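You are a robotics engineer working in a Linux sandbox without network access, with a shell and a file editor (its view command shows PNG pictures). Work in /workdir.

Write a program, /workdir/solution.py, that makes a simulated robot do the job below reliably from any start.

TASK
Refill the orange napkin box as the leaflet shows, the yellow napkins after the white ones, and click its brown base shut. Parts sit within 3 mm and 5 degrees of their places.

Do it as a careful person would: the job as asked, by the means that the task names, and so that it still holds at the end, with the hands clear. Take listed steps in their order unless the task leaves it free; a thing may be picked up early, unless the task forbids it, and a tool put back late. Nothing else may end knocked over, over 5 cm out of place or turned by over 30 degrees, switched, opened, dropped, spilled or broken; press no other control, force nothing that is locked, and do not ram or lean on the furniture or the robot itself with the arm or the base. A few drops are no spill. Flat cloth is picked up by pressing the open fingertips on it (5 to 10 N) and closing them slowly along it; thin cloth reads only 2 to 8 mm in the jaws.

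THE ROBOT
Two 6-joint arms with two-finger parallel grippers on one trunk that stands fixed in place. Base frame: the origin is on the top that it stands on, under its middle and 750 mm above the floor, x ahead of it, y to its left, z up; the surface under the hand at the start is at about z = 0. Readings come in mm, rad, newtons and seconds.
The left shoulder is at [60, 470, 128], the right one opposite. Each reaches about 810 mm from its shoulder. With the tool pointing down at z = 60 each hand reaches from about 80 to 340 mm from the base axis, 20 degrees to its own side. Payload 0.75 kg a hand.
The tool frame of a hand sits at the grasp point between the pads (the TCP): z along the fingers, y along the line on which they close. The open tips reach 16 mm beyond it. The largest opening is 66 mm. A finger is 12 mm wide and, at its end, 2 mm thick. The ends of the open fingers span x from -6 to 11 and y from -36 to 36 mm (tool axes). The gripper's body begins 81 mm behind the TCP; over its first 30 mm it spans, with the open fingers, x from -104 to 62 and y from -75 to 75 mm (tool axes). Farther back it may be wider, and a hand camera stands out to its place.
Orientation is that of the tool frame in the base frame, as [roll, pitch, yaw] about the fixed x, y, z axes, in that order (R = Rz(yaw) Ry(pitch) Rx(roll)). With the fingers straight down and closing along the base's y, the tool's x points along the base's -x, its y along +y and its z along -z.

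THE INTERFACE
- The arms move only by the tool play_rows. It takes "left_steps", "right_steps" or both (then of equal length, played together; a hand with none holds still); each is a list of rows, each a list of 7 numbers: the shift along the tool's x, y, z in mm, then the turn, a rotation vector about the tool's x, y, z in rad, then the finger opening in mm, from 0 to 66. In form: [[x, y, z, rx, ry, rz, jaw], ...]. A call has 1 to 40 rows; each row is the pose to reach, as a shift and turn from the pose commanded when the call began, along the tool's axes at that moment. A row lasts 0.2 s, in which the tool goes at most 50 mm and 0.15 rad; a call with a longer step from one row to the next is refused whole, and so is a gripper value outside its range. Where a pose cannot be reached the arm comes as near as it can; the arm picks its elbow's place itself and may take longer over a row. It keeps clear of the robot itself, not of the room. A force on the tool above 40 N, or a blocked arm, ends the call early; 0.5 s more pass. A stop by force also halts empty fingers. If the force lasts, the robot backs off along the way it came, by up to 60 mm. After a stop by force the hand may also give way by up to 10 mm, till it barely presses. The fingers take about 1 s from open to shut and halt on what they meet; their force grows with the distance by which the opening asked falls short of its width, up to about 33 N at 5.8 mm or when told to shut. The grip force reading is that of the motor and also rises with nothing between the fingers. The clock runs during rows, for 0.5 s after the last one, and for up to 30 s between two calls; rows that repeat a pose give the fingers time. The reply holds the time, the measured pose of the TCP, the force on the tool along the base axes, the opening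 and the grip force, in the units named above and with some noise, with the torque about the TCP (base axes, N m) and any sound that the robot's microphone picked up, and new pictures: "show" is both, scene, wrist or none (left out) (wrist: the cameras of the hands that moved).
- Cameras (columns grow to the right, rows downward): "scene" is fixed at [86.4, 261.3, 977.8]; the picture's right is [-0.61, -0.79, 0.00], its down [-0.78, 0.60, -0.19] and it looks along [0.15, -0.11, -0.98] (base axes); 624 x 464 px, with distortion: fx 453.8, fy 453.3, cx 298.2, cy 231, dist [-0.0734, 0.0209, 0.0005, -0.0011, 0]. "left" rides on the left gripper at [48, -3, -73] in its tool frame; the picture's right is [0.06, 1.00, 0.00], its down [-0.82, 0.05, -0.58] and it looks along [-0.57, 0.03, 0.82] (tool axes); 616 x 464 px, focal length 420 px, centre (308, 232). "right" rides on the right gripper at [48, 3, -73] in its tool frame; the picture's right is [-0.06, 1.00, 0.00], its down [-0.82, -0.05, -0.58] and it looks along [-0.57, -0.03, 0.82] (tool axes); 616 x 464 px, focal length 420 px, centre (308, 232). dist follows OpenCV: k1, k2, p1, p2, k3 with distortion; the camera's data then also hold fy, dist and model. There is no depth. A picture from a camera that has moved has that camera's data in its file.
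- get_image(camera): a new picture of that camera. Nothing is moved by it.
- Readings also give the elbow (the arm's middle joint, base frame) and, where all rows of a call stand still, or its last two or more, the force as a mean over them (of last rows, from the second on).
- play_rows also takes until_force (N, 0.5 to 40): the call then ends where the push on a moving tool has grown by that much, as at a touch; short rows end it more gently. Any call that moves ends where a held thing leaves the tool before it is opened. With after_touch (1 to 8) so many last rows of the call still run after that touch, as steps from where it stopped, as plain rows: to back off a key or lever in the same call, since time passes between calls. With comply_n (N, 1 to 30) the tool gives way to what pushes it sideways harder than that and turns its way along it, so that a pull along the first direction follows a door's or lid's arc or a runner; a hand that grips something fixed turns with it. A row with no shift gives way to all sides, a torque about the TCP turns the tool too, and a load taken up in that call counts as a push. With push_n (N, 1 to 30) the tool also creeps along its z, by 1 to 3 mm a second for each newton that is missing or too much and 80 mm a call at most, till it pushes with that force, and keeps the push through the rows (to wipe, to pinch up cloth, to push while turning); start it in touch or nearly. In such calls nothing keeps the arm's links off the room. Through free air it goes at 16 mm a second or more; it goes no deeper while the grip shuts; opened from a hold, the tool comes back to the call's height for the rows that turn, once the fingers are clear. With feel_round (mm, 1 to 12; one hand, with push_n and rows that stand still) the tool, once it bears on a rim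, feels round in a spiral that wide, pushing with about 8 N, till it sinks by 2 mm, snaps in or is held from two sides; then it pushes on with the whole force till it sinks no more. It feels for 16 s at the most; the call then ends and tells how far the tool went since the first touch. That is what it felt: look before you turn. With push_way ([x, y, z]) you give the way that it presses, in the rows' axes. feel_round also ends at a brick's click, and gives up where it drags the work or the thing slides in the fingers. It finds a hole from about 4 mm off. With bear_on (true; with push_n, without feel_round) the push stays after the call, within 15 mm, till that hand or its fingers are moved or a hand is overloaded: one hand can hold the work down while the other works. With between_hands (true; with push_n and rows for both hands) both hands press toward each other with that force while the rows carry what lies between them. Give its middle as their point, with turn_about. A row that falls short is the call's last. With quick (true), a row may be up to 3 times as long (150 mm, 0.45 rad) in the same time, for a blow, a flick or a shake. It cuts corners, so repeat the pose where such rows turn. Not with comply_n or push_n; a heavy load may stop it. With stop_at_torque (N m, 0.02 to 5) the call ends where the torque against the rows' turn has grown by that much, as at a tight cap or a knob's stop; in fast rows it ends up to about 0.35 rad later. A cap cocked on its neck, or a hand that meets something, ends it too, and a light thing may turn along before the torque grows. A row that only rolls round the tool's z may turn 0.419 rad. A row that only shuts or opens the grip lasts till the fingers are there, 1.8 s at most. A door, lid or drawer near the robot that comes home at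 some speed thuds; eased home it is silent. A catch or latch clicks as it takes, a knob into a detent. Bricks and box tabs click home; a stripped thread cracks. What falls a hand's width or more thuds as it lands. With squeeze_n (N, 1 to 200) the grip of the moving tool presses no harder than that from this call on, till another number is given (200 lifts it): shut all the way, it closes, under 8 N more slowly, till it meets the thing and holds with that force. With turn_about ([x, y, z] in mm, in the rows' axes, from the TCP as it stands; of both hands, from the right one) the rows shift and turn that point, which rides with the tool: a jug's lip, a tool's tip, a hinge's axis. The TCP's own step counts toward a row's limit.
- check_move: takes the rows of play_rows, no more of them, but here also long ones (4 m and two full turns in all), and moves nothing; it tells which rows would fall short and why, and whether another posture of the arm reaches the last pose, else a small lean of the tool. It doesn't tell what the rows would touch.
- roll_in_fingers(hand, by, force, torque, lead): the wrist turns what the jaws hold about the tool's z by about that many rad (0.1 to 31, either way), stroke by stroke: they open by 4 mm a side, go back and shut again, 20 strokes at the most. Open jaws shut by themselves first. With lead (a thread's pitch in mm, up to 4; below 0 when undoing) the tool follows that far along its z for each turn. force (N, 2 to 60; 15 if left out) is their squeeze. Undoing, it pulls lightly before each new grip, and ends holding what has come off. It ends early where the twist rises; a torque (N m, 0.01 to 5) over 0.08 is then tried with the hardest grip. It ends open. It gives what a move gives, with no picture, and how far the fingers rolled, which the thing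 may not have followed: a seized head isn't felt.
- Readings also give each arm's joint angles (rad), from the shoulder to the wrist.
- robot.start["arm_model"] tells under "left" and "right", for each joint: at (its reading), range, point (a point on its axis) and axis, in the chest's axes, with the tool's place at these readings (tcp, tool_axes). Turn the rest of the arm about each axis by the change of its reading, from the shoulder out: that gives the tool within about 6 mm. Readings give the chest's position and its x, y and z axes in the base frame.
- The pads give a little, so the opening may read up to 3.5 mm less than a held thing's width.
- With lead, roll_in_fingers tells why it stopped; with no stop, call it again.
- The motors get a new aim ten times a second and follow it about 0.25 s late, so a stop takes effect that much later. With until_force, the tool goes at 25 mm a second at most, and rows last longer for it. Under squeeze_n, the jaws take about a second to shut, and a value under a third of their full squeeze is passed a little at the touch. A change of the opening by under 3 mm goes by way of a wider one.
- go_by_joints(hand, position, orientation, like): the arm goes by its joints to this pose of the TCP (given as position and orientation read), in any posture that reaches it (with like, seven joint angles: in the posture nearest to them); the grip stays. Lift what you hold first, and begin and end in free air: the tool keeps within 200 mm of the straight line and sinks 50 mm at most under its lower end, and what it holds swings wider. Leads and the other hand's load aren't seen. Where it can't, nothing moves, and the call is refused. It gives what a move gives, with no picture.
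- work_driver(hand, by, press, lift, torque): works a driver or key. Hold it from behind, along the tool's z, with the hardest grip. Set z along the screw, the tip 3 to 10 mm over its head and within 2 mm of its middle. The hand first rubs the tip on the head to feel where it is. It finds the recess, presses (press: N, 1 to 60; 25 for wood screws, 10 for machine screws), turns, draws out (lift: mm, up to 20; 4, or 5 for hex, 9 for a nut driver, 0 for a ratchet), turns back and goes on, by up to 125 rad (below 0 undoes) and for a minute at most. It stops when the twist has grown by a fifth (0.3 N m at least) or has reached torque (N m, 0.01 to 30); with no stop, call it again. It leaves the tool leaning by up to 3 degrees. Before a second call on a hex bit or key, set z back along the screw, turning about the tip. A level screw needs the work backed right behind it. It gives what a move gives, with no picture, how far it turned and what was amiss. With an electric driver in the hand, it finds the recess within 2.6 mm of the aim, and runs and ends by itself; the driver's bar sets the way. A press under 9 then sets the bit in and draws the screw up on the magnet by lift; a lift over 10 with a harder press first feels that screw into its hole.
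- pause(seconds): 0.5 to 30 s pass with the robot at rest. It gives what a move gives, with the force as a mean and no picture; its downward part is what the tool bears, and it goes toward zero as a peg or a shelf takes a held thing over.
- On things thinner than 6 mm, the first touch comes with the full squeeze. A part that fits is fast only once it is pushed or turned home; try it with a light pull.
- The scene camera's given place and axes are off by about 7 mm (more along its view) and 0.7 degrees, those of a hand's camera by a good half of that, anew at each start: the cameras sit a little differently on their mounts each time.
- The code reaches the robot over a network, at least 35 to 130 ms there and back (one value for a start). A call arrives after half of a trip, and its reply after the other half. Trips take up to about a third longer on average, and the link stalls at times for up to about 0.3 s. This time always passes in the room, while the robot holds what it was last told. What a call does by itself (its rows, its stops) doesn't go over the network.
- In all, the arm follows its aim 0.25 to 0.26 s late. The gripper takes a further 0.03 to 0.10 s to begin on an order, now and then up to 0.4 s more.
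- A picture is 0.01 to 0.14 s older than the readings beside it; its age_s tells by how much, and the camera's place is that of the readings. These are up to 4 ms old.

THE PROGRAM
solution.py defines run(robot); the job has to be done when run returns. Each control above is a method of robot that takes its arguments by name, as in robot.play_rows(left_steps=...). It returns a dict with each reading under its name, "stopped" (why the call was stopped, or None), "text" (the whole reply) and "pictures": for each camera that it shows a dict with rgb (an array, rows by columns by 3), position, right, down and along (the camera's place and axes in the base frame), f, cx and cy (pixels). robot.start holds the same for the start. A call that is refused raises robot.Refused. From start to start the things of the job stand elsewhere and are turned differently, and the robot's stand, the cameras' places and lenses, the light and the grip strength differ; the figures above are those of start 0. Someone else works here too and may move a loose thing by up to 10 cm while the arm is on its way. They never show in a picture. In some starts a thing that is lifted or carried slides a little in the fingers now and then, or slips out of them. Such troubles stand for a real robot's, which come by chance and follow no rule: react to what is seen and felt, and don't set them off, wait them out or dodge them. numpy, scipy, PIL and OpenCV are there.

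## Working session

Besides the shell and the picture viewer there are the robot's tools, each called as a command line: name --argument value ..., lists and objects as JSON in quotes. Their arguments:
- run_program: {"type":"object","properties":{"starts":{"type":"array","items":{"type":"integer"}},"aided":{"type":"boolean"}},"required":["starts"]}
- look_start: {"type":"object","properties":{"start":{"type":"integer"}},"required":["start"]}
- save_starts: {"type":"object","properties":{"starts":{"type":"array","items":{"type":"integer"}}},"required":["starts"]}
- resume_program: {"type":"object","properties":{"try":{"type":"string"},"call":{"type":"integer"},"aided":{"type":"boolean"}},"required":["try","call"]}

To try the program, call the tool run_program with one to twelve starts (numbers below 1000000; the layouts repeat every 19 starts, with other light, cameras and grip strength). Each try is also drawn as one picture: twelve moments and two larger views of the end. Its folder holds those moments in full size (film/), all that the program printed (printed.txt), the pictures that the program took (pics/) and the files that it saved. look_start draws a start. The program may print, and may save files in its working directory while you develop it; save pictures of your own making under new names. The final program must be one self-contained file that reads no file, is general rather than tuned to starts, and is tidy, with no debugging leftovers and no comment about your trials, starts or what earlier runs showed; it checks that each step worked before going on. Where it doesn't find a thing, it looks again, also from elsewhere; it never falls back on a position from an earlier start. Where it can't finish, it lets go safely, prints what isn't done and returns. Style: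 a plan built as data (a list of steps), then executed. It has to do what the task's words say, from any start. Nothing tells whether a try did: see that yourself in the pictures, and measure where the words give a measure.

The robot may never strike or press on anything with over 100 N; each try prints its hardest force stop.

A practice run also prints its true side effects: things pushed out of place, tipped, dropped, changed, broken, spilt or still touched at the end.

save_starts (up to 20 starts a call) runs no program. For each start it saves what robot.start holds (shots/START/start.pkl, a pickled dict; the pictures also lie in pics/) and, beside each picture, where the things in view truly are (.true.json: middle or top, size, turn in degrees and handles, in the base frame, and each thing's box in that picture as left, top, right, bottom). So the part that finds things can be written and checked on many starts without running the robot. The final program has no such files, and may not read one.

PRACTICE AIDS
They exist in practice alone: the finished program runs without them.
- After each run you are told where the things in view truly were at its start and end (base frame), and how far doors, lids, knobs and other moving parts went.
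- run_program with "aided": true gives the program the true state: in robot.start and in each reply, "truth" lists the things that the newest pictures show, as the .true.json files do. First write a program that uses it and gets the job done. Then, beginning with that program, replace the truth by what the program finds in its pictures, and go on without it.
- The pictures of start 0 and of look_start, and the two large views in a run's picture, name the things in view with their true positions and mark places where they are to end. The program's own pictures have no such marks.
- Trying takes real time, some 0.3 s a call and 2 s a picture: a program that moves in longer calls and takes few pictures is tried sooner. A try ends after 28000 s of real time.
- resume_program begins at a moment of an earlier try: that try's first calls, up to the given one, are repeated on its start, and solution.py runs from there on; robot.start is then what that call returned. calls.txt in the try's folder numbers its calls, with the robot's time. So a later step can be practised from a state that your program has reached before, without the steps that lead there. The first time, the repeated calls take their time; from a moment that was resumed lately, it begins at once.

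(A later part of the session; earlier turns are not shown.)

View /workdir/v/a.png

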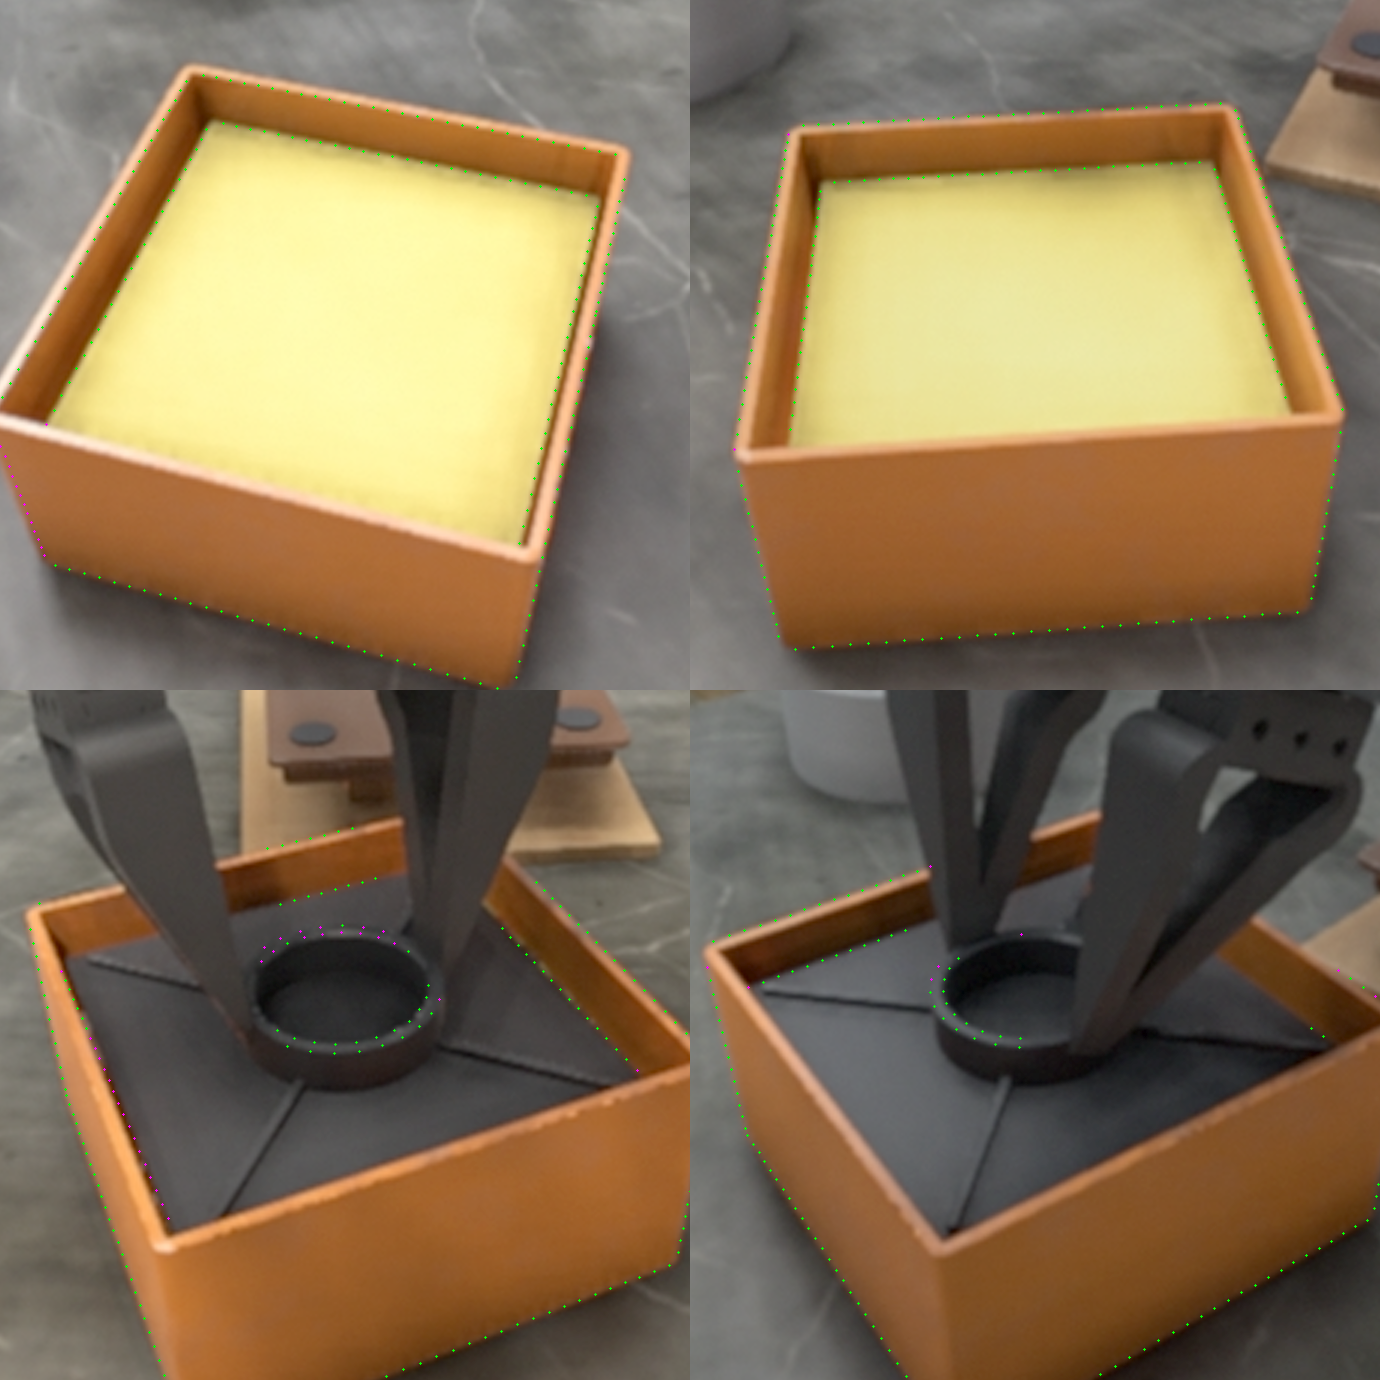

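```bash
cd /workdir && wc -l src/*.py && cat src/10_geometry.py src/20_vision.py
```

```text
  100 src/10_geometry.py
  256 src/20_vision.py
   45 src/30_things.py
  274 src/40_arm.py
   65 src/45_routes.py
  312 src/50_job.py
  212 src/60_parts.py
   48 src/70_plan.py
 1312 total
"""Refill the orange napkin box: two white wads, the yellow wad, the lifter plate, then the snap base.

The left hand carries the parts. The right hand's camera watches them against the box, so every
placement is steered by what is seen and not by the arms' own readings. Lengths are in mm.
"""
import cv2
import numpy as np
from scipy.spatial.transform import Rotation

X, Y, Z = np.eye(3)
DEG = np.pi / 180


class Trouble(Exception):
    """A step did not work out."""


# ---------------------------------------------------------------- poses

def unit(v):
    v = np.asarray(v, float)
    return v / (np.linalg.norm(v, axis=-1, keepdims=True) + 1e-12)


def turn(vector):
    return cv2.Rodrigues(np.asarray(vector, float))[0]


def turn_of(R):
    return Rotation.from_matrix(R).as_rotvec()


def pose(R=None, p=(0, 0, 0)):
    T = np.eye(4)
    T[:3, :3] = np.eye(3) if R is None else R
    T[:3, 3] = p
    return T


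def shift(x=0.0, y=0.0, z=0.0):
    return pose(p=(x, y, z))


def spin(axis, angle):
    return pose(turn(axis * angle))


def inv(T):
    return pose(T[:3, :3].T, -T[:3, :3].T @ T[:3, 3])


def place(T, points):
    return np.asarray(points, float) @ T[:3, :3].T + T[:3, 3]


def gap(A, B):
    """Shift and rotation vector that take pose B to pose A."""
    return np.r_[A[:3, 3] - B[:3, 3], turn_of(A[:3, :3] @ B[:3, :3].T)]


def nudged(T, d):
    return pose(turn(d[3:]) @ T[:3, :3], T[:3, 3] + d[:3])


def axes(z, x):
    z = unit(z)
    x = unit(x - z * np.dot(x, z))
    return np.column_stack([x, np.cross(z, x), z])


def heading(angle):
    return np.array([np.cos(angle), np.sin(angle), 0.0])


def yaw_of(T):
    return np.arctan2(T[1, 0], T[0, 0])


def level(x, y, z, yaw):
    return pose(turn(Z * yaw), (x, y, z))


def tilt_of(T):
    return np.arccos(np.clip(T[2, 2], -1, 1))


def levelled(T):
    """The nearest level pose."""
    return pose(turn(np.cross(T[:3, 2], Z) / np.sinc(tilt_of(T) / np.pi)) @ T[:3, :3], T[:3, 3])


def quarters(T):
    return [T @ spin(Z, k * np.pi / 2) for k in range(4)]


def squared_to(T, yaw):
    """The pose of a square thing, turned by quarters so that its x axis is nearest to that yaw."""
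    return T @ spin(Z, np.round((yaw - yaw_of(T)) / (np.pi / 2)) * np.pi / 2)


# ---------------------------------------------------------------- pictures

def band(x, a, b, c, d):
    return np.clip(np.minimum((x - a) / (b - a), (d - x) / (d - c)), 0, 1)


# Soft colour classes over log(red / green), log(green / blue) and brightness.
TONES = {
    'orange': lambda a, b, v: band(a + np.maximum(v - 150, 0) / 700, .36, .48, 1.4, 1.7) * band(b, .1, .25, 3, 4),
    'brown': lambda a, b, v: band(a, .1, .18, .42, .5) * band(a - b, 0, .07, .3, .4),
    'yellow': lambda a, b, v: band(a, -.1, 0, .33, .45) * band(b - a, .25, .45, 3, 4),
    'white': lambda a, b, v: (band(a, -.2, -.1, .22, .38) * band(b, -.3, -.2, .35, .55)
                              * band(v, 60, 115, 300, 400)),
    'pale': lambda a, b, v: (band(a, -.13, -.08, .08, .14) * band(b, -.2, -.13, .08, .16)
                             * band(v, 45, 85, 300, 400)),
    'dark': lambda a, b, v: (band(a, -.25, -.15, .12, .22) * band(b, -.3, -.2, .15, .3)
                             * band(v, -9, -1, 90, 140)),
}


def sample(image, uv):
    uv = np.asarray(uv, np.float32)
    grid = uv.reshape(len(uv), -1, 2)
    out = cv2.remap(image, grid[..., 0], grid[..., 1], cv2.INTER_LINEAR, borderMode=cv2.BORDER_REPLICATE)
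    return out.reshape(uv.shape[:-1] + image.shape[2:])


class View:
    """A picture with its camera. `grey` is the camera's colour cast, `mask` hides the own fingers."""

    def __init__(self, picture, grey=None):
        R = np.column_stack([picture['right'], picture['down'], picture['along']])
        self.pose = pose(Rotation.from_matrix(R).as_matrix(), picture['position'])
        self.f = np.array([picture['f'], picture.get('fy', picture['f'])])
        self.centre = np.array([picture['cx'], picture['cy']])
        self.dist = np.asarray(picture.get('dist', np.zeros(5)), float)
        self.raw = picture['rgb']  #D
        self.rgb = cv2.GaussianBlur(picture['rgb'].astype(np.float32), (0, 0), .7)
        self.height, self.width = self.rgb.shape[:2]
        logs = np.log(self.rgb + 6)
        a, b = logs[..., 0] - logs[..., 1], logs[..., 1] - logs[..., 2]
        self.bright = self.rgb.max(2)
        if grey is None:
            plain = (np.abs(a) < .2) & (np.abs(b) < .3) & (self.bright > 45) & (self.bright < 200)
            grey = float(np.median(a[plain])), float(np.median(b[plain]))
        self.grey, self.a, self.b = grey, a - grey[0], b - grey[1]
        self.mask = np.zeros((self.height, self.width), bool)
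        self.cache = {}

    @property
    def eye(self):
        return self.pose[:3, 3]

    def tone(self, name):
        if name not in self.cache:
            self.cache[name] = TONES[name](self.a, self.b, self.bright).astype(np.float32)
        return self.cache[name]

    def project(self, points):
        c = place(inv(self.pose), points)
        x = c[..., :2] / np.maximum(c[..., 2:], 1)
        if self.dist.any():
            k1, k2, p1, p2, k3 = self.dist
            u, v, r = x[..., :1], x[..., 1:], np.minimum((x * x).sum(-1, keepdims=True), 2)
            x = x * (1 + r * (k1 + r * (k2 + r * k3))) + np.concatenate(
                [2 * p1 * u * v + p2 * (r + 2 * u * u), p1 * (r + 2 * v * v) + 2 * p2 * u * v], -1)
        return x * self.f + self.centre

    def shows(self, uv):
        seen = (uv > 3).all(1) & (uv[:, 0] < self.width - 4) & (uv[:, 1] < self.height - 4)
        px = uv[seen].round().astype(int)
        seen[seen] = ~self.mask[px[:, 1], px[:, 0]]
        return seen

    def edge_maps(self, tone):
        """Half-size maps, for 16 edge directions, of outlines of that colour and of edges within it."""
        if (tone, 'edges') not in self.cache:
            gx, gy = cv2.Sobel(self.rgb, -1, 1, 0) / 4, cv2.Sobel(self.rgb, -1, 0, 1) / 4
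            xx, xy, yy = (gx * gx).sum(2), (gx * gy).sum(2), (gy * gy).sum(2)
            full = np.sqrt(xx + yy) + 1e-3
            strength = full / (full + 4 + .08 * self.bright) * ~self.mask
            maps = []
            for angle in np.arange(16) * np.pi / 8:
                c, s = float(np.cos(angle)), float(np.sin(angle))
                share = (xx * c * c + 2 * xy * c * s + yy * s * s) / (full * full)
                inner, outer = (cv2.warpAffine(self.tone(tone), np.float32([[1, 0, d * c], [0, 1, d * s]]),
                                               (self.width, self.height)) for d in (2.5, -2.5))
                edge = strength * share * share * share * inner
                maps.append([cv2.GaussianBlur(cv2.dilate(m, np.ones((5, 5))), (0, 0), 1.5)[::2, ::2]
                             for m in (edge * (1 - .85 * outer), edge)])
            self.cache[tone, 'edges'] = np.array(maps, np.float32)
        return self.cache[tone, 'edges']


# ---------------------------------------------------------------- shapes, and fitting them to pictures

# Kinds of edges: the thing's colour lies only inside, at least inside, only outside; or the inside is brighter.
OUTLINE, CREASE, SPOT, RIDGE = range(4)


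class Shape:
    """Points along a thing's edges (with the normals of the faces that meet there) and its solid blocks."""

    def __init__(self, tone):
        self.tone, self.rows, self.solids = tone, np.zeros((0, 14)), []

    def add(self, point, along, face1, face2, radius=0.0, kind=OUTLINE):
        self.rows = np.vstack([self.rows, np.r_[point, along, face1, face2, radius, kind]])

    def block(self, half, low, high, top=None, bottom=None, corner=None, kind=OUTLINE):
        """A square block; top, bottom and corner are the radii of those edges (None leaves them out)."""
        span = np.linspace(3.5 - half, half - 3.5, int(half / 2))
        for quarter in range(4):
            out = heading(quarter * np.pi / 2)
            along = np.cross(Z, out)
            for radius, z, face in ((top, high, Z), (bottom, low, -Z)):
                for u in span if radius is not None else ():
                    self.add(out * half + along * u + Z * z - (out + face) * radius, along, out, face,
                             radius, kind)
            for z in np.arange(low + 3, high - 2, 4) if corner is not None else ():
                self.add((out + along) * (half - corner) + Z * z, Z, out, along, corner, kind)
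        self.solids.append(((-half, -half, low), (half, half, high)))
        return self

    def circle(self, middle, radius, count, kind, side=1):
        for angle in np.arange(count) * 2 * np.pi / count:
            out = heading(angle)
            self.add(np.add(middle, out * radius), np.cross(Z, out), side * out, Z, 0, kind)
        return self


def behind(points, eye, solids, T, margin=0.0):
    """Which points are hidden from the eye by blocks that stand at pose T."""
    points = place(inv(T), points)
    ray = place(inv(T), eye) - points + 1e-9
    hidden = np.zeros(len(points), bool)
    for low, high in solids:
        a, b = (np.subtract(low, margin) - points) / ray, (np.add(high, margin) - points) / ray
        hidden |= np.maximum(np.minimum(a, b).max(1), 0) < np.minimum(np.maximum(a, b).min(1), 1)
    return hidden


def visible_edges(view, shape, T, others=()):
    """The shape's edge points that show: their kinds, places, pixels and outward directions in the picture."""
    rows = shape.rows
    points, radius, kind = place(T, rows[:, :3]), rows[:, 12:13], rows[:, 13]
    along, face1, face2 = (rows[:, k:k + 3] @ T[:3, :3].T for k in (3, 6, 9))
    sight = unit(view.eye - points)
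    front1, front2 = (face1 * sight).sum(1) > 0, (face2 * sight).sum(1) > 0
    rim = (front1 != front2)[:, None]
    out = unit(np.cross(along, sight))
    out *= np.sign((out * np.where(rim, face1 + face2, face1)).sum(1))[:, None]
    points = points + np.where(rim, out, unit(face1 + face2)) * radius
    keep = rim[:, 0] | ((kind != OUTLINE) & front2)
    keep &= ~behind(points + (face1 + face2) * (.3 + .45 * radius), view.eye, shape.solids, T)
    for solids, where in others:
        keep &= ~behind(points, view.eye, solids, where, 1.2)
    uv = view.project(points)
    normal = unit((view.project(points + along) - uv)[:, ::-1] * [1, -1])
    normal *= np.sign(((view.project(points + out) - uv) * normal).sum(1))[:, None]
    keep &= view.shows(uv)
    return kind[keep], points[keep], uv[keep], normal[keep]


def nearest_edges(view, tone, kind, uv, normal, reach):
    """For each point, how many pixels outward the best matching edge lies, and how clear it is."""
    steps = np.arange(-reach - 3, reach + 4)
    line = uv[:, None] + steps[:, None] * normal[:, None]
    aside = normal[:, None, ::-1] * [1, -1]
    colour = (sample(view.rgb, line - aside) + sample(view.rgb, line + aside)) / 2
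    slope = np.linalg.norm(colour[:, 2:] - colour[:, :-2], axis=2)
    before, here, after = slope[:, 1:-3], slope[:, 2:-2], slope[:, 3:-1]
    match = sample(view.tone(tone), line)
    inner, outer = match[:, :-6], match[:, 6:]
    match = np.choose(kind.astype(int)[:, None], [inner * (1 - .85 * outer), inner, outer * (1 - .85 * inner),
                                                  inner * (colour[:, 2:-4] - colour[:, 4:-2]).sum(2).clip(0, 1)])
    score = here / (here + 4 + .08 * colour[:, 3:-3].max(2)) * match * ((here >= before) & (here > after))
    steps = steps[3:-3]
    best = np.arange(len(uv)), (score * np.exp(-.6 * (steps / reach) ** 2)).argmax(1)
    bend = np.minimum(before[best] - 2 * here[best] + after[best], -1e-6)
    return steps[best[1]] + np.clip(.5 * (before[best] - after[best]) / bend, -.5, .5), score[best]


class Fit:
    """A pose, the share of the shape's visible edges that the picture confirms, and how many those are."""

    def __init__(self, T, share=0.0, count=0.0):
        self.T, self.share, self.count = T, share, count

    @property
    def merit(self):
        return self.share * self.count / (self.count + 12)


def refine(view, shape, T, doubt, others=(), prior=None, reaches=(9, 6, 4, 3, 2, 2)):
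    """Pull a pose onto the picture's edges; `doubt` (3 shifts, 3 turns) ties it to the prior pose."""
    prior, tie = T if prior is None else prior, np.diag(1 / np.square(doubt))
    for reach in reaches:
        kind, points, uv, normal = visible_edges(view, shape, T, others)
        if len(uv) < 10:
            return Fit(T)
        offset, score = nearest_edges(view, shape.tone, kind, uv, normal, reach)
        clear = np.clip((score - .15) / .35, 0, 1)
        G = np.stack([((view.project(points + a / 10) - uv) * normal).sum(1) * 10 for a in (X, Y, Z)], 1)
        J, step, pull = np.hstack([G, np.cross(points - T[:3, 3], G)]), np.zeros(6), tie @ gap(prior, T)
        for width in np.array([1, .5, .3, .25]) * reach:
            weighted = J.T * (clear / (1 + ((offset - J @ step) / width) ** 2) ** 2)
            step = np.linalg.solve(weighted @ J + tie, weighted @ offset + pull)
        T = nudged(T, step)
    confirmed = clear * (np.abs(offset - J @ step) < 1)
    fit = Fit(T, confirmed.mean(), confirmed.sum())
    fit.dots = uv + normal * (J @ step)[:, None], confirmed  #D
    return fit


def slide(view, shape, guesses, pixels, others=()):
    """Slide each guessed outline over the picture; gives the poses where they match best, best first."""
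    r = int(pixels / 2)
    maps = np.pad(view.edge_maps(shape.tone), ((0, 0), (0, 0), (r, r), (r, r)))
    found = []
    for T in guesses:
        kind, _, uv, normal = visible_edges(view, shape, T, others)
        if len(uv) < 20:
            continue
        sector = (np.round(np.arctan2(normal[:, 1], normal[:, 0]) * 8 / np.pi) + 8 * (kind == SPOT)) % 16
        votes = np.zeros((2 * r + 1, 2 * r + 1), np.float32)
        for (x, y), k, inner in zip((uv / 2).round().astype(int), sector.astype(int), kind % 2):
            votes += maps[k, int(inner), y:y + 2 * r + 1, x:x + 2 * r + 1]
        y, x = np.unravel_index(votes.argmax(), votes.shape)
        c = place(inv(view.pose), T[:3, 3])
        aside = np.r_[2 * (np.array([x, y]) - r) / view.f * c[2], 0]
        found.append((votes[y, x] / (len(uv) + 15), pose(T[:3, :3], T[:3, 3] + view.pose[:3, :3] @ aside), T))
    return [(T, guess) for _, T, guess in sorted(found, key=lambda f: -f[0])]


def locate(view, shape, guesses, pixels, doubt, others=(), tries=4):
    fits = [refine(view, shape, T, doubt, others, guess)
            for T, guess in slide(view, shape, guesses, pixels, others)[:tries]]
    best = max(fits, key=lambda f: f.merit, default=Fit(guesses[0]))
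    dbg_fit(view, shape, best)  #D
    return best



def around(T, lifts=(0,), yaws=(0,), tilts=(0,)):
    return [nudged(T, np.r_[0, 0, z, a * DEG, b * DEG, yaw * DEG])
            for z in lifts for yaw in yaws for a in tilts for b in tilts]


def hunt(view, shape, middle, reach, doubt):
    """Search for a level thing of any yaw within `reach` (x, y) of a point at its height."""
    cell = np.linalg.norm(middle - view.eye) / 6
    xs, ys = (np.linspace(-r, r, 2 * int(np.ceil(r / cell)) + 1)[1::2] for r in reach)
    guesses = [level(*(middle + [x, y, 0]), yaw * DEG) for x in xs for y in ys for yaw in range(0, 90, 9)]
    return locate(view, shape, guesses, view.f[0] / 5, doubt, tries=8)
```

```bash
cd /workdir && cat src/30_things.py src/40_arm.py
```

```text
# ---------------------------------------------------------------- the things of the job

RIM, INSIDE, FLOOR = 60.0, 55.5, 2.5    # box: height, half its inner width, its floor's thickness
WAD_HALF, WAD_THICK = 52.5, 14.0
BOARD, PEDESTAL = 8.0, 38.0             # heights on which the lifter and the base's flange lie
FLANGE, SKIRT, SKIRT_DEPTH = 59.5, 55.0, 8.0
RING, RING_TOP = 22.5, 14.3
RACK_MIDDLE, RACK_HALF = np.array([284, 0, 25]), np.array([70, 42, 25])     # from the pedestal's foot
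RACK = [(RACK_MIDDLE - RACK_HALF, RACK_MIDDLE + RACK_HALF * [1, 1, .5])]
STANDING = pose(axes(X, -Z), Z * 61) @ shift(z=-WAD_THICK / 2)      # a wad in the rack: its own x points down

BOX = Shape('orange').block(58, 0, RIM, top=.35, bottom=1.7, corner=3.1)
BOX_WALLS = [((-58, -58, 0), (-57, 58, RIM + 1)), ((57, -58, 0), (58, 58, RIM + 1)),
             ((-58, -58, 0), (58, -57, RIM + 1)), ((-58, 57, 0), (58, 58, RIM + 1))]
LIFTER = (Shape('dark').block(52, 0, 2, top=.3, kind=CREASE)
          .circle(Z * RING_TOP, RING, 28, RIDGE).circle(Z * RING_TOP, 19.7, 28, RIDGE, -1))
BASE = Shape('brown').block(FLANGE, 0, 3.5, top=.7, bottom=.7).block(SKIRT, -SKIRT_DEPTH, 0, bottom=.4)
for foot in range(4):
    BASE.circle(heading((foot + .5) * np.pi / 2) * 62.3 + Z * 5, 8, 16, SPOT)

# The inner face of a fully open finger, in the tool's frame.
FINGER = np.array([[17.1, 53.4, -26], [9.4, 33, 16.5], [-.8, 33, 16.3], [-16.4, 37.2, -26]])


def finger_outlines(eye):
    shape = Shape('dark')
    for corners in (FINGER, FINGER * [1, -1, 1]):
        for a, b in zip(corners, corners[1:]):
            for point in a + np.linspace(.08, .92, int(np.linalg.norm(b - a) / 1.2))[:, None] * (b - a):
                sight = unit(eye - point)
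                out = unit(np.cross(b - a, sight))
                out *= np.sign(out @ (point - corners.mean(0)))
                shape.add(point, unit(b - a), unit(out + sight), unit(out - sight), kind=CREASE)
    return shape


def finger_mask(view):
    mask = np.zeros((view.height, view.width), np.uint8)
    for corners in (FINGER, FINGER * [1, -1, 1]):
        uv = view.project(corners)
        uv[[0, 3]] = uv[[1, 2]] + unit(uv[[0, 3]] - uv[[1, 2]]) * 900
        cv2.fillPoly(mask, [uv.round().astype(np.int32)], 1)
    return cv2.dilate(mask, np.ones((9, 9))) > 0


# ---------------------------------------------------------------- the arms

# Points on the outside of a hand, in the tool's frame: fingertips, rail, camera mounts and wrist.
HAND = np.array([[4, y, 16] for y in (-35, 35)]
                + [[x, y, z] for x in (-35, 0, 35) for y in (-75, 0, 75) for z in (-81, -111)]
                + [[x, y, z] for x in (-104, 62) for y in (-25, 25) for z in (-81, -135)]
                + [[x, y, z] for x in (-35, 35) for y in (-35, 35) for z in (-170, -225)], float)

TIPS = shift(4.3, 0, 16.4)      # the middle between the fingertips

RUN_UP = np.array([8, 16, 16, 10, 10, 10]) / 1000           # turns after which the joints slide evenly
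SOFTNESS = np.array([5, 3.5, 3.5, 15, 15, 15]) / 1000       # rad for each N m


def hand_blocks(width):
    """Blocks that enclose the hand at that opening, in the tool's frame."""
    blocks = [((-104, -75, -140), (62, 75, -81))]
    for x, out, low, high in (((-8, 16), 13, -10, 18), ((-22, 24), 31, -81, -10)):
        near, far = width / 2 - 2, width / 2 + out
        blocks += [((x[0], near, low), (x[1], far, high)), ((x[0], -far, low), (x[1], -near, high))]
    return blocks


class Chain:
    """An arm's six joints. `offsets` are the joints' reading errors, as far as they turn the tool."""

    def __init__(self, start, hand):
        model = start['arm_model'][hand]
        chest = pose(np.transpose(start['chest axes']), start['chest position'])
        self.used = np.any(model['axis'], axis=1)
        self.zero = np.array(model['at'])[self.used]
        self.low, self.high = np.array(model['range'])[self.used].T
        self.axis = unit(np.array(model['axis'])[self.used] @ chest[:3, :3].T)
        self.point = place(chest, model['point'])[self.used]
        tip = chest @ pose(np.transpose(model['tool_axes']), model['tcp'])
        self.tip = pose(Rotation.from_matrix(tip[:3, :3]).as_matrix(), tip[:3, 3])
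        self.offsets = np.zeros(6)

    def forward(self, q):
        """The tool's pose as it reads, and the joints' axes and places."""
        R, p, axis, point = np.eye(3), np.zeros(3), np.zeros((6, 3)), np.zeros((6, 3))
        for k, angle in enumerate(q - self.zero):
            axis[k], point[k] = R @ self.axis[k], R @ self.point[k] + p
            R = R @ turn(self.axis[k] * angle)
            p = point[k] - R @ self.point[k]
        return pose(R, p) @ self.tip, axis, point

    def tool(self, q, true=True):
        T, axis, point = self.forward(q)
        sweep = np.cross(axis, T[:3, 3] - point)
        if true:
            turned, axis, _ = self.forward(q + self.offsets)
            T[:3, :3] = turned[:3, :3]
        return T, np.hstack([sweep, axis]).T

    def solve(self, T, q, true=True, limited=True):
        """Joint angles near q that give the pose, and by how many mm they miss it."""
        scale, slack = np.repeat([1.0, 200.0], 3), np.repeat([-.03, -.03 if limited else 9], 3)
        for _ in range(30):
            reached, J = self.tool(q, true)
            miss = gap(T, reached) * scale
            if np.linalg.norm(miss) < .05:
                break
            J = J * scale[:, None]
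            step = np.linalg.solve(J.T @ J + 16 * np.eye(6), J.T @ miss)
            q = np.clip(q + step / max(1, np.abs(step).max() / .5), self.low - slack, self.high + slack)
        return q, np.linalg.norm(miss)

    def posture(self, T):
        """Joint angles for a pose. The wrist is always bent the same way, so it never passes its straight posture."""
        wrist = T[:3, 3] - 200 * T[:3, 2] - self.point[1]
        q = np.array([np.arctan2(wrist[1], wrist[0]) * np.sign(self.axis[0, 2]), 0, 1.5, 0, .8, 0])
        q[5] = turn_of(self.forward(q)[0][:3, :3].T @ T[:3, :3])[2] * np.sign(self.axis[5] @ self.tip[:3, 2])
        q = self.solve(T, q, limited=False)[0]
        if q[4] < 0:
            q = q * [1, 1, 1, 1, -1, 1] + np.array([0, 0, 0, 1, 0, 1]) * np.pi
        return self.solve(T, np.clip((q + np.pi) % (2 * np.pi) - np.pi, self.low, self.high))[0]

    def levers(self, q):
        """The lever of the hand's weight about each joint, in units of 100 mm."""
        T, axis, point = self.forward(q)
        return np.cross(axis, place(T, (-10, 0, -100)) - point)[:, 2] / 100


class Drag:
    """How far each joint's command must lead it: sag under the hand's weight, and friction. Learnt on the way."""

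    def __init__(self, chain):
        self.chain = chain
        self.terms = np.array([[0, 0, 3, 0], [8, 6.5, 5, 2.6], [-7, 0, 2, 1.2],
                               [0, 7, 1.5, 2], [0, 10, 3, 0], [0, 0, 2.5, 0]]) / 1000
        self.doubt = np.array([np.diag(np.square(np.array(d) / 1000)) for d in (
            [1, 0, 1, 0], [4, 1.5, 3, .7], [4, 1, 2, .5], [2, 3, 1, 1], [2, 3, 1, 1], [2, 0, 1, 0])])

    def factors(self, q, way):
        lever = self.chain.levers(q)
        return np.column_stack([np.ones(6), lever, way, way * np.abs(lever)])

    def lead(self, q, way=np.zeros(6)):
        return (self.terms * self.factors(q, way)).sum(1)

    def learn(self, q, lead, way):
        for k in np.flatnonzero(way):
            P, H = self.doubt[k], self.factors(q, way)[k]
            P[0, 0] += 1e-6
            gain = P @ H / (H @ P @ H + 1.5e-6)
            self.terms[k] += gain * (lead[k] - H @ self.terms[k])
            P -= np.outer(gain, H @ P)


class Arm:
    """One arm with its hand and camera. It drives each joint past its friction to make it arrive."""

    def __init__(self, robot, hand):
        self.robot, self.hand, self.chain = robot, hand, Chain(robot.start, hand)
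        self.jaw, self.heard = 66.0, ''
        self.offset_doubt = np.diag(np.square(np.array([1, 1, 1, 3, 2, 3]) * DEG))
        self.drag = Drag(self.chain)
        self.take(robot.start)
        self.command = self.reading
        self.fit_camera(robot.start['pictures'][hand])

    def take(self, reply):
        self.reply = reply
        self.heard += ' '.join(line for line in reply['text'].splitlines() if line.startswith('heard'))
        self.reading = pose(Rotation.from_euler('xyz', reply[self.hand + '_orientation']).as_matrix(),
                            reply[self.hand + '_position'])
        joints = np.array(reply[self.hand + '_joint angles'])[self.chain.used]
        self.q = self.chain.solve(self.reading, joints, true=False)[0]
        self.width = reply[self.hand + '_grip_width']

    @property
    def tool(self):
        return self.chain.tool(self.q)[0]

    def body(self, q, load=()):
        """Points on the hand, on what it carries (tool frame) and along the forearm."""
        T, _, joints = self.chain.forward(q)
        return np.vstack([place(T, np.vstack([HAND, *load])), np.linspace(joints[2], joints[4], 6)])

    def fit_camera(self, picture):
        """Find where the camera sits on the hand from the outline of the open fingers."""
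        view = View(picture)
        view.pose = inv(self.reading) @ view.pose
        fit = locate(view, finger_outlines(view.eye), [shift(x, 0, z) for x in (-6, 0, 6) for z in range(-15, 16, 3)],
                     40, [5, 5, 5, .003, .003, .003], tries=16)
        dbg(self.hand, 'fingers', fit.share, d6(gap(fit.T, np.eye(4))))  #D
        view.pose = self.mount = inv(fit.T) @ view.pose if fit.share > .3 else view.pose
        self.grey, self.mask = view.grey, finger_mask(view)

    def view(self):
        view = View(self.robot.get_image(camera=self.hand)['pictures'][self.hand], self.grey)
        view.pose, view.mask = self.tool @ self.mount, self.mask
        return view

    def learn_turn(self, seen, true, doubt):
        """A thing was seen at one pose and truly stands turned like the other: correct the joint offsets."""
        in_tool, J = inv(self.tool) @ seen, self.chain.tool(self.q)[1][3:]
        P = self.offset_doubt + np.eye(6) * (.2 * DEG) ** 2
        gain = P @ J.T @ np.linalg.inv(J @ P @ J.T + np.diag(np.square(doubt)))
        self.chain.offsets = self.chain.offsets + gain @ gap(true, seen)[3:]
        self.offset_doubt = P - gain @ J @ P
        return self.tool @ in_tool

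    def play(self, poses, jaws):
        """Send commanded poses as rows."""
        for first in range(0, len(poses), 40):
            steps = [inv(self.command) @ T for T in poses[first:first + 40]]
            rows = [np.r_[S[:3, 3], turn_of(S[:3, :3]), jaw].tolist() for S, jaw in zip(steps, jaws[first:])]
            self.take(self.robot.play_rows(**{self.hand + '_steps': rows}))
            self.command, self.jaw = poses[first + len(rows) - 1], rows[-1][6]
            self.check()

    def check(self):
        if self.reply['stopped']:
            self.command = self.reading
            self.drag.doubt[:, 0, 0] += 1e-4
            raise Trouble(f'the {self.hand} arm was stopped: {self.reply["stopped"]}')

    def follow(self, path, jaw=None, pace=1.0, free=True):
        """Run along a list of joint angles, then leave the motors at the middle of their friction."""
        knots = np.array([self.q] + list(path))
        tips = [self.chain.forward(q)[0] for q in knots]
        spans = [gap(B, A) for A, B in zip(tips, tips[1:])]
        cost = np.cumsum([0] + [max(np.linalg.norm(d[:3]) / 26, np.linalg.norm(d[3:]) / .08,
                                    np.abs(dq).max() / .15, .8) for d, dq in zip(spans, np.diff(knots, axis=0))])
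        rows = cost[-1] / pace
        ramp = min(3.0, max(rows, 1.0))
        times = np.linspace(0, 1, int(np.ceil(rows + ramp)) * 2 + 1)[1::2]
        speed = np.minimum(np.minimum(times, 1 - times) * len(times) / ramp, 1)
        joints = np.array([np.interp(np.cumsum(speed) / speed.sum() * cost[-1], cost, k) for k in knots.T]).T
        ways, way, turned, run = [], np.zeros(6), self.q, self.q
        for q in joints:
            moved = np.abs(q - turned) > .0008
            run = np.where(moved & (np.sign(q - turned) != way), turned, run)
            way, turned = np.where(moved, np.sign(q - turned), way), np.where(moved, q, turned)
            ways.append(way)
        sent = [q + self.drag.lead(q, way) for q, way in zip(joints, ways[1:] + ways[-1:])]
        poses = []
        for q in sent + sent[-1:] * 2 + [joints[-1] + self.drag.lead(joints[-1])]:
            poses += between(poses[-1] if poses else self.command, self.chain.forward(q)[0], 48, .14)
        jaws = np.interp(range(1, len(poses) + 1), [0, len(sent)], [self.jaw, self.jaw if jaw is None else jaw])
        self.play(poses, jaws)
        if np.linalg.norm(gap(self.reading, tips[-1])[:3]) > 25:
            raise Trouble(f'the {self.hand} arm fell short')
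        if free:
            self.drag.learn(self.q, sent[-1] - self.q, way * (np.abs(joints[-1] - run) > .7 * RUN_UP))

    def line(self, *targets):
        """Joint angles along straight lines through these poses."""
        path, q, at = [], self.q, self.tool
        for target in targets:
            for T in between(at, target, 15, .06):
                q, miss = self.chain.solve(T, q)
                if miss > 6:
                    raise Trouble(f'the {self.hand} arm cannot reach {T[:3, 3].round()}')
                path.append(q)
            at = target
        return path

    def move(self, *targets, **options):
        self.follow(self.line(*targets), **options)
        dbg('  moved', self.hand, d6(gap(self.tool, targets[-1])))  #D

    def settle(self, T, within=np.inf, jaw=None):
        """Arrive at a pose in free air as exactly as the joints allow: each takes a short run-up from above."""
        for _ in range(3):
            path = self.line(T)
            down = np.linalg.lstsq(self.chain.tool(path[-1])[1], [0, 0, -1, 0, 0, 0], rcond=1e-5)[0]
            run_up = RUN_UP * np.where(down < -2e-4, -1, 1)
            self.follow(path[:-2] + [path[-1] - run_up, path[-1] - run_up, path[-1]], jaw)
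            dbg('  settled', self.hand, d6(gap(self.tool, T)))  #D
            if np.linalg.norm(gap(self.tool, T)[:3]) < within:
                return

    def swing(self, q, splits=2):
        """Go to a posture by the joints, in free air."""
        sent, like = q + self.drag.lead(q, np.sign(q - self.q) * (np.abs(q - self.q) > .01)), np.zeros(7)
        T, like[self.chain.used] = self.chain.forward(sent)[0], sent
        try:
            self.take(self.robot.go_by_joints(
                hand=self.hand, position=T[:3, 3].tolist(), like=like.tolist(),
                orientation=Rotation.from_matrix(T[:3, :3]).as_euler('xyz').tolist()))
        except self.robot.Refused as refusal:
            dbg('  refused', refusal)  #D
            if not splits:
                raise Trouble(f'the {self.hand} arm finds no way: {refusal}')
            self.swing((self.q + q) / 2, splits - 1)
            return self.swing(q, splits - 1)
        self.command = T
        dbg('  swing', self.hand, (self.q / DEG).round(), (self.q - q) * 1000, self.reply['time_s'])  #D
        self.check()

    def wind_up(self):
        """How far the soft joints are wound up for each newton with which the fingertips lean straight down."""
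        T, J = self.chain.tool(self.q)
        return SOFTNESS * (J.T @ np.r_[-Z, np.cross(T[:3, :3] @ TIPS[:3, 3], -Z)]) / 1000

    def press(self, force):
        target = self.chain.forward(self.q + self.drag.lead(self.q) + force * self.wind_up())[0]
        poses = between(self.command, target, 4, .02) + [target] * 2
        self.play(poses, [self.jaw] * len(poses))

    def grip(self, jaw):
        self.play([self.command] * 2, [jaw] * 2)


def between(A, B, step, angle):
    """Evenly spaced poses from A (left out) to B."""
    d = gap(B, A)
    count = int(max(np.linalg.norm(d[:3]) / step, np.linalg.norm(d[3:]) / angle)) + 1
    return [nudged(A, d * k / count) for k in range(1, count + 1)]
```

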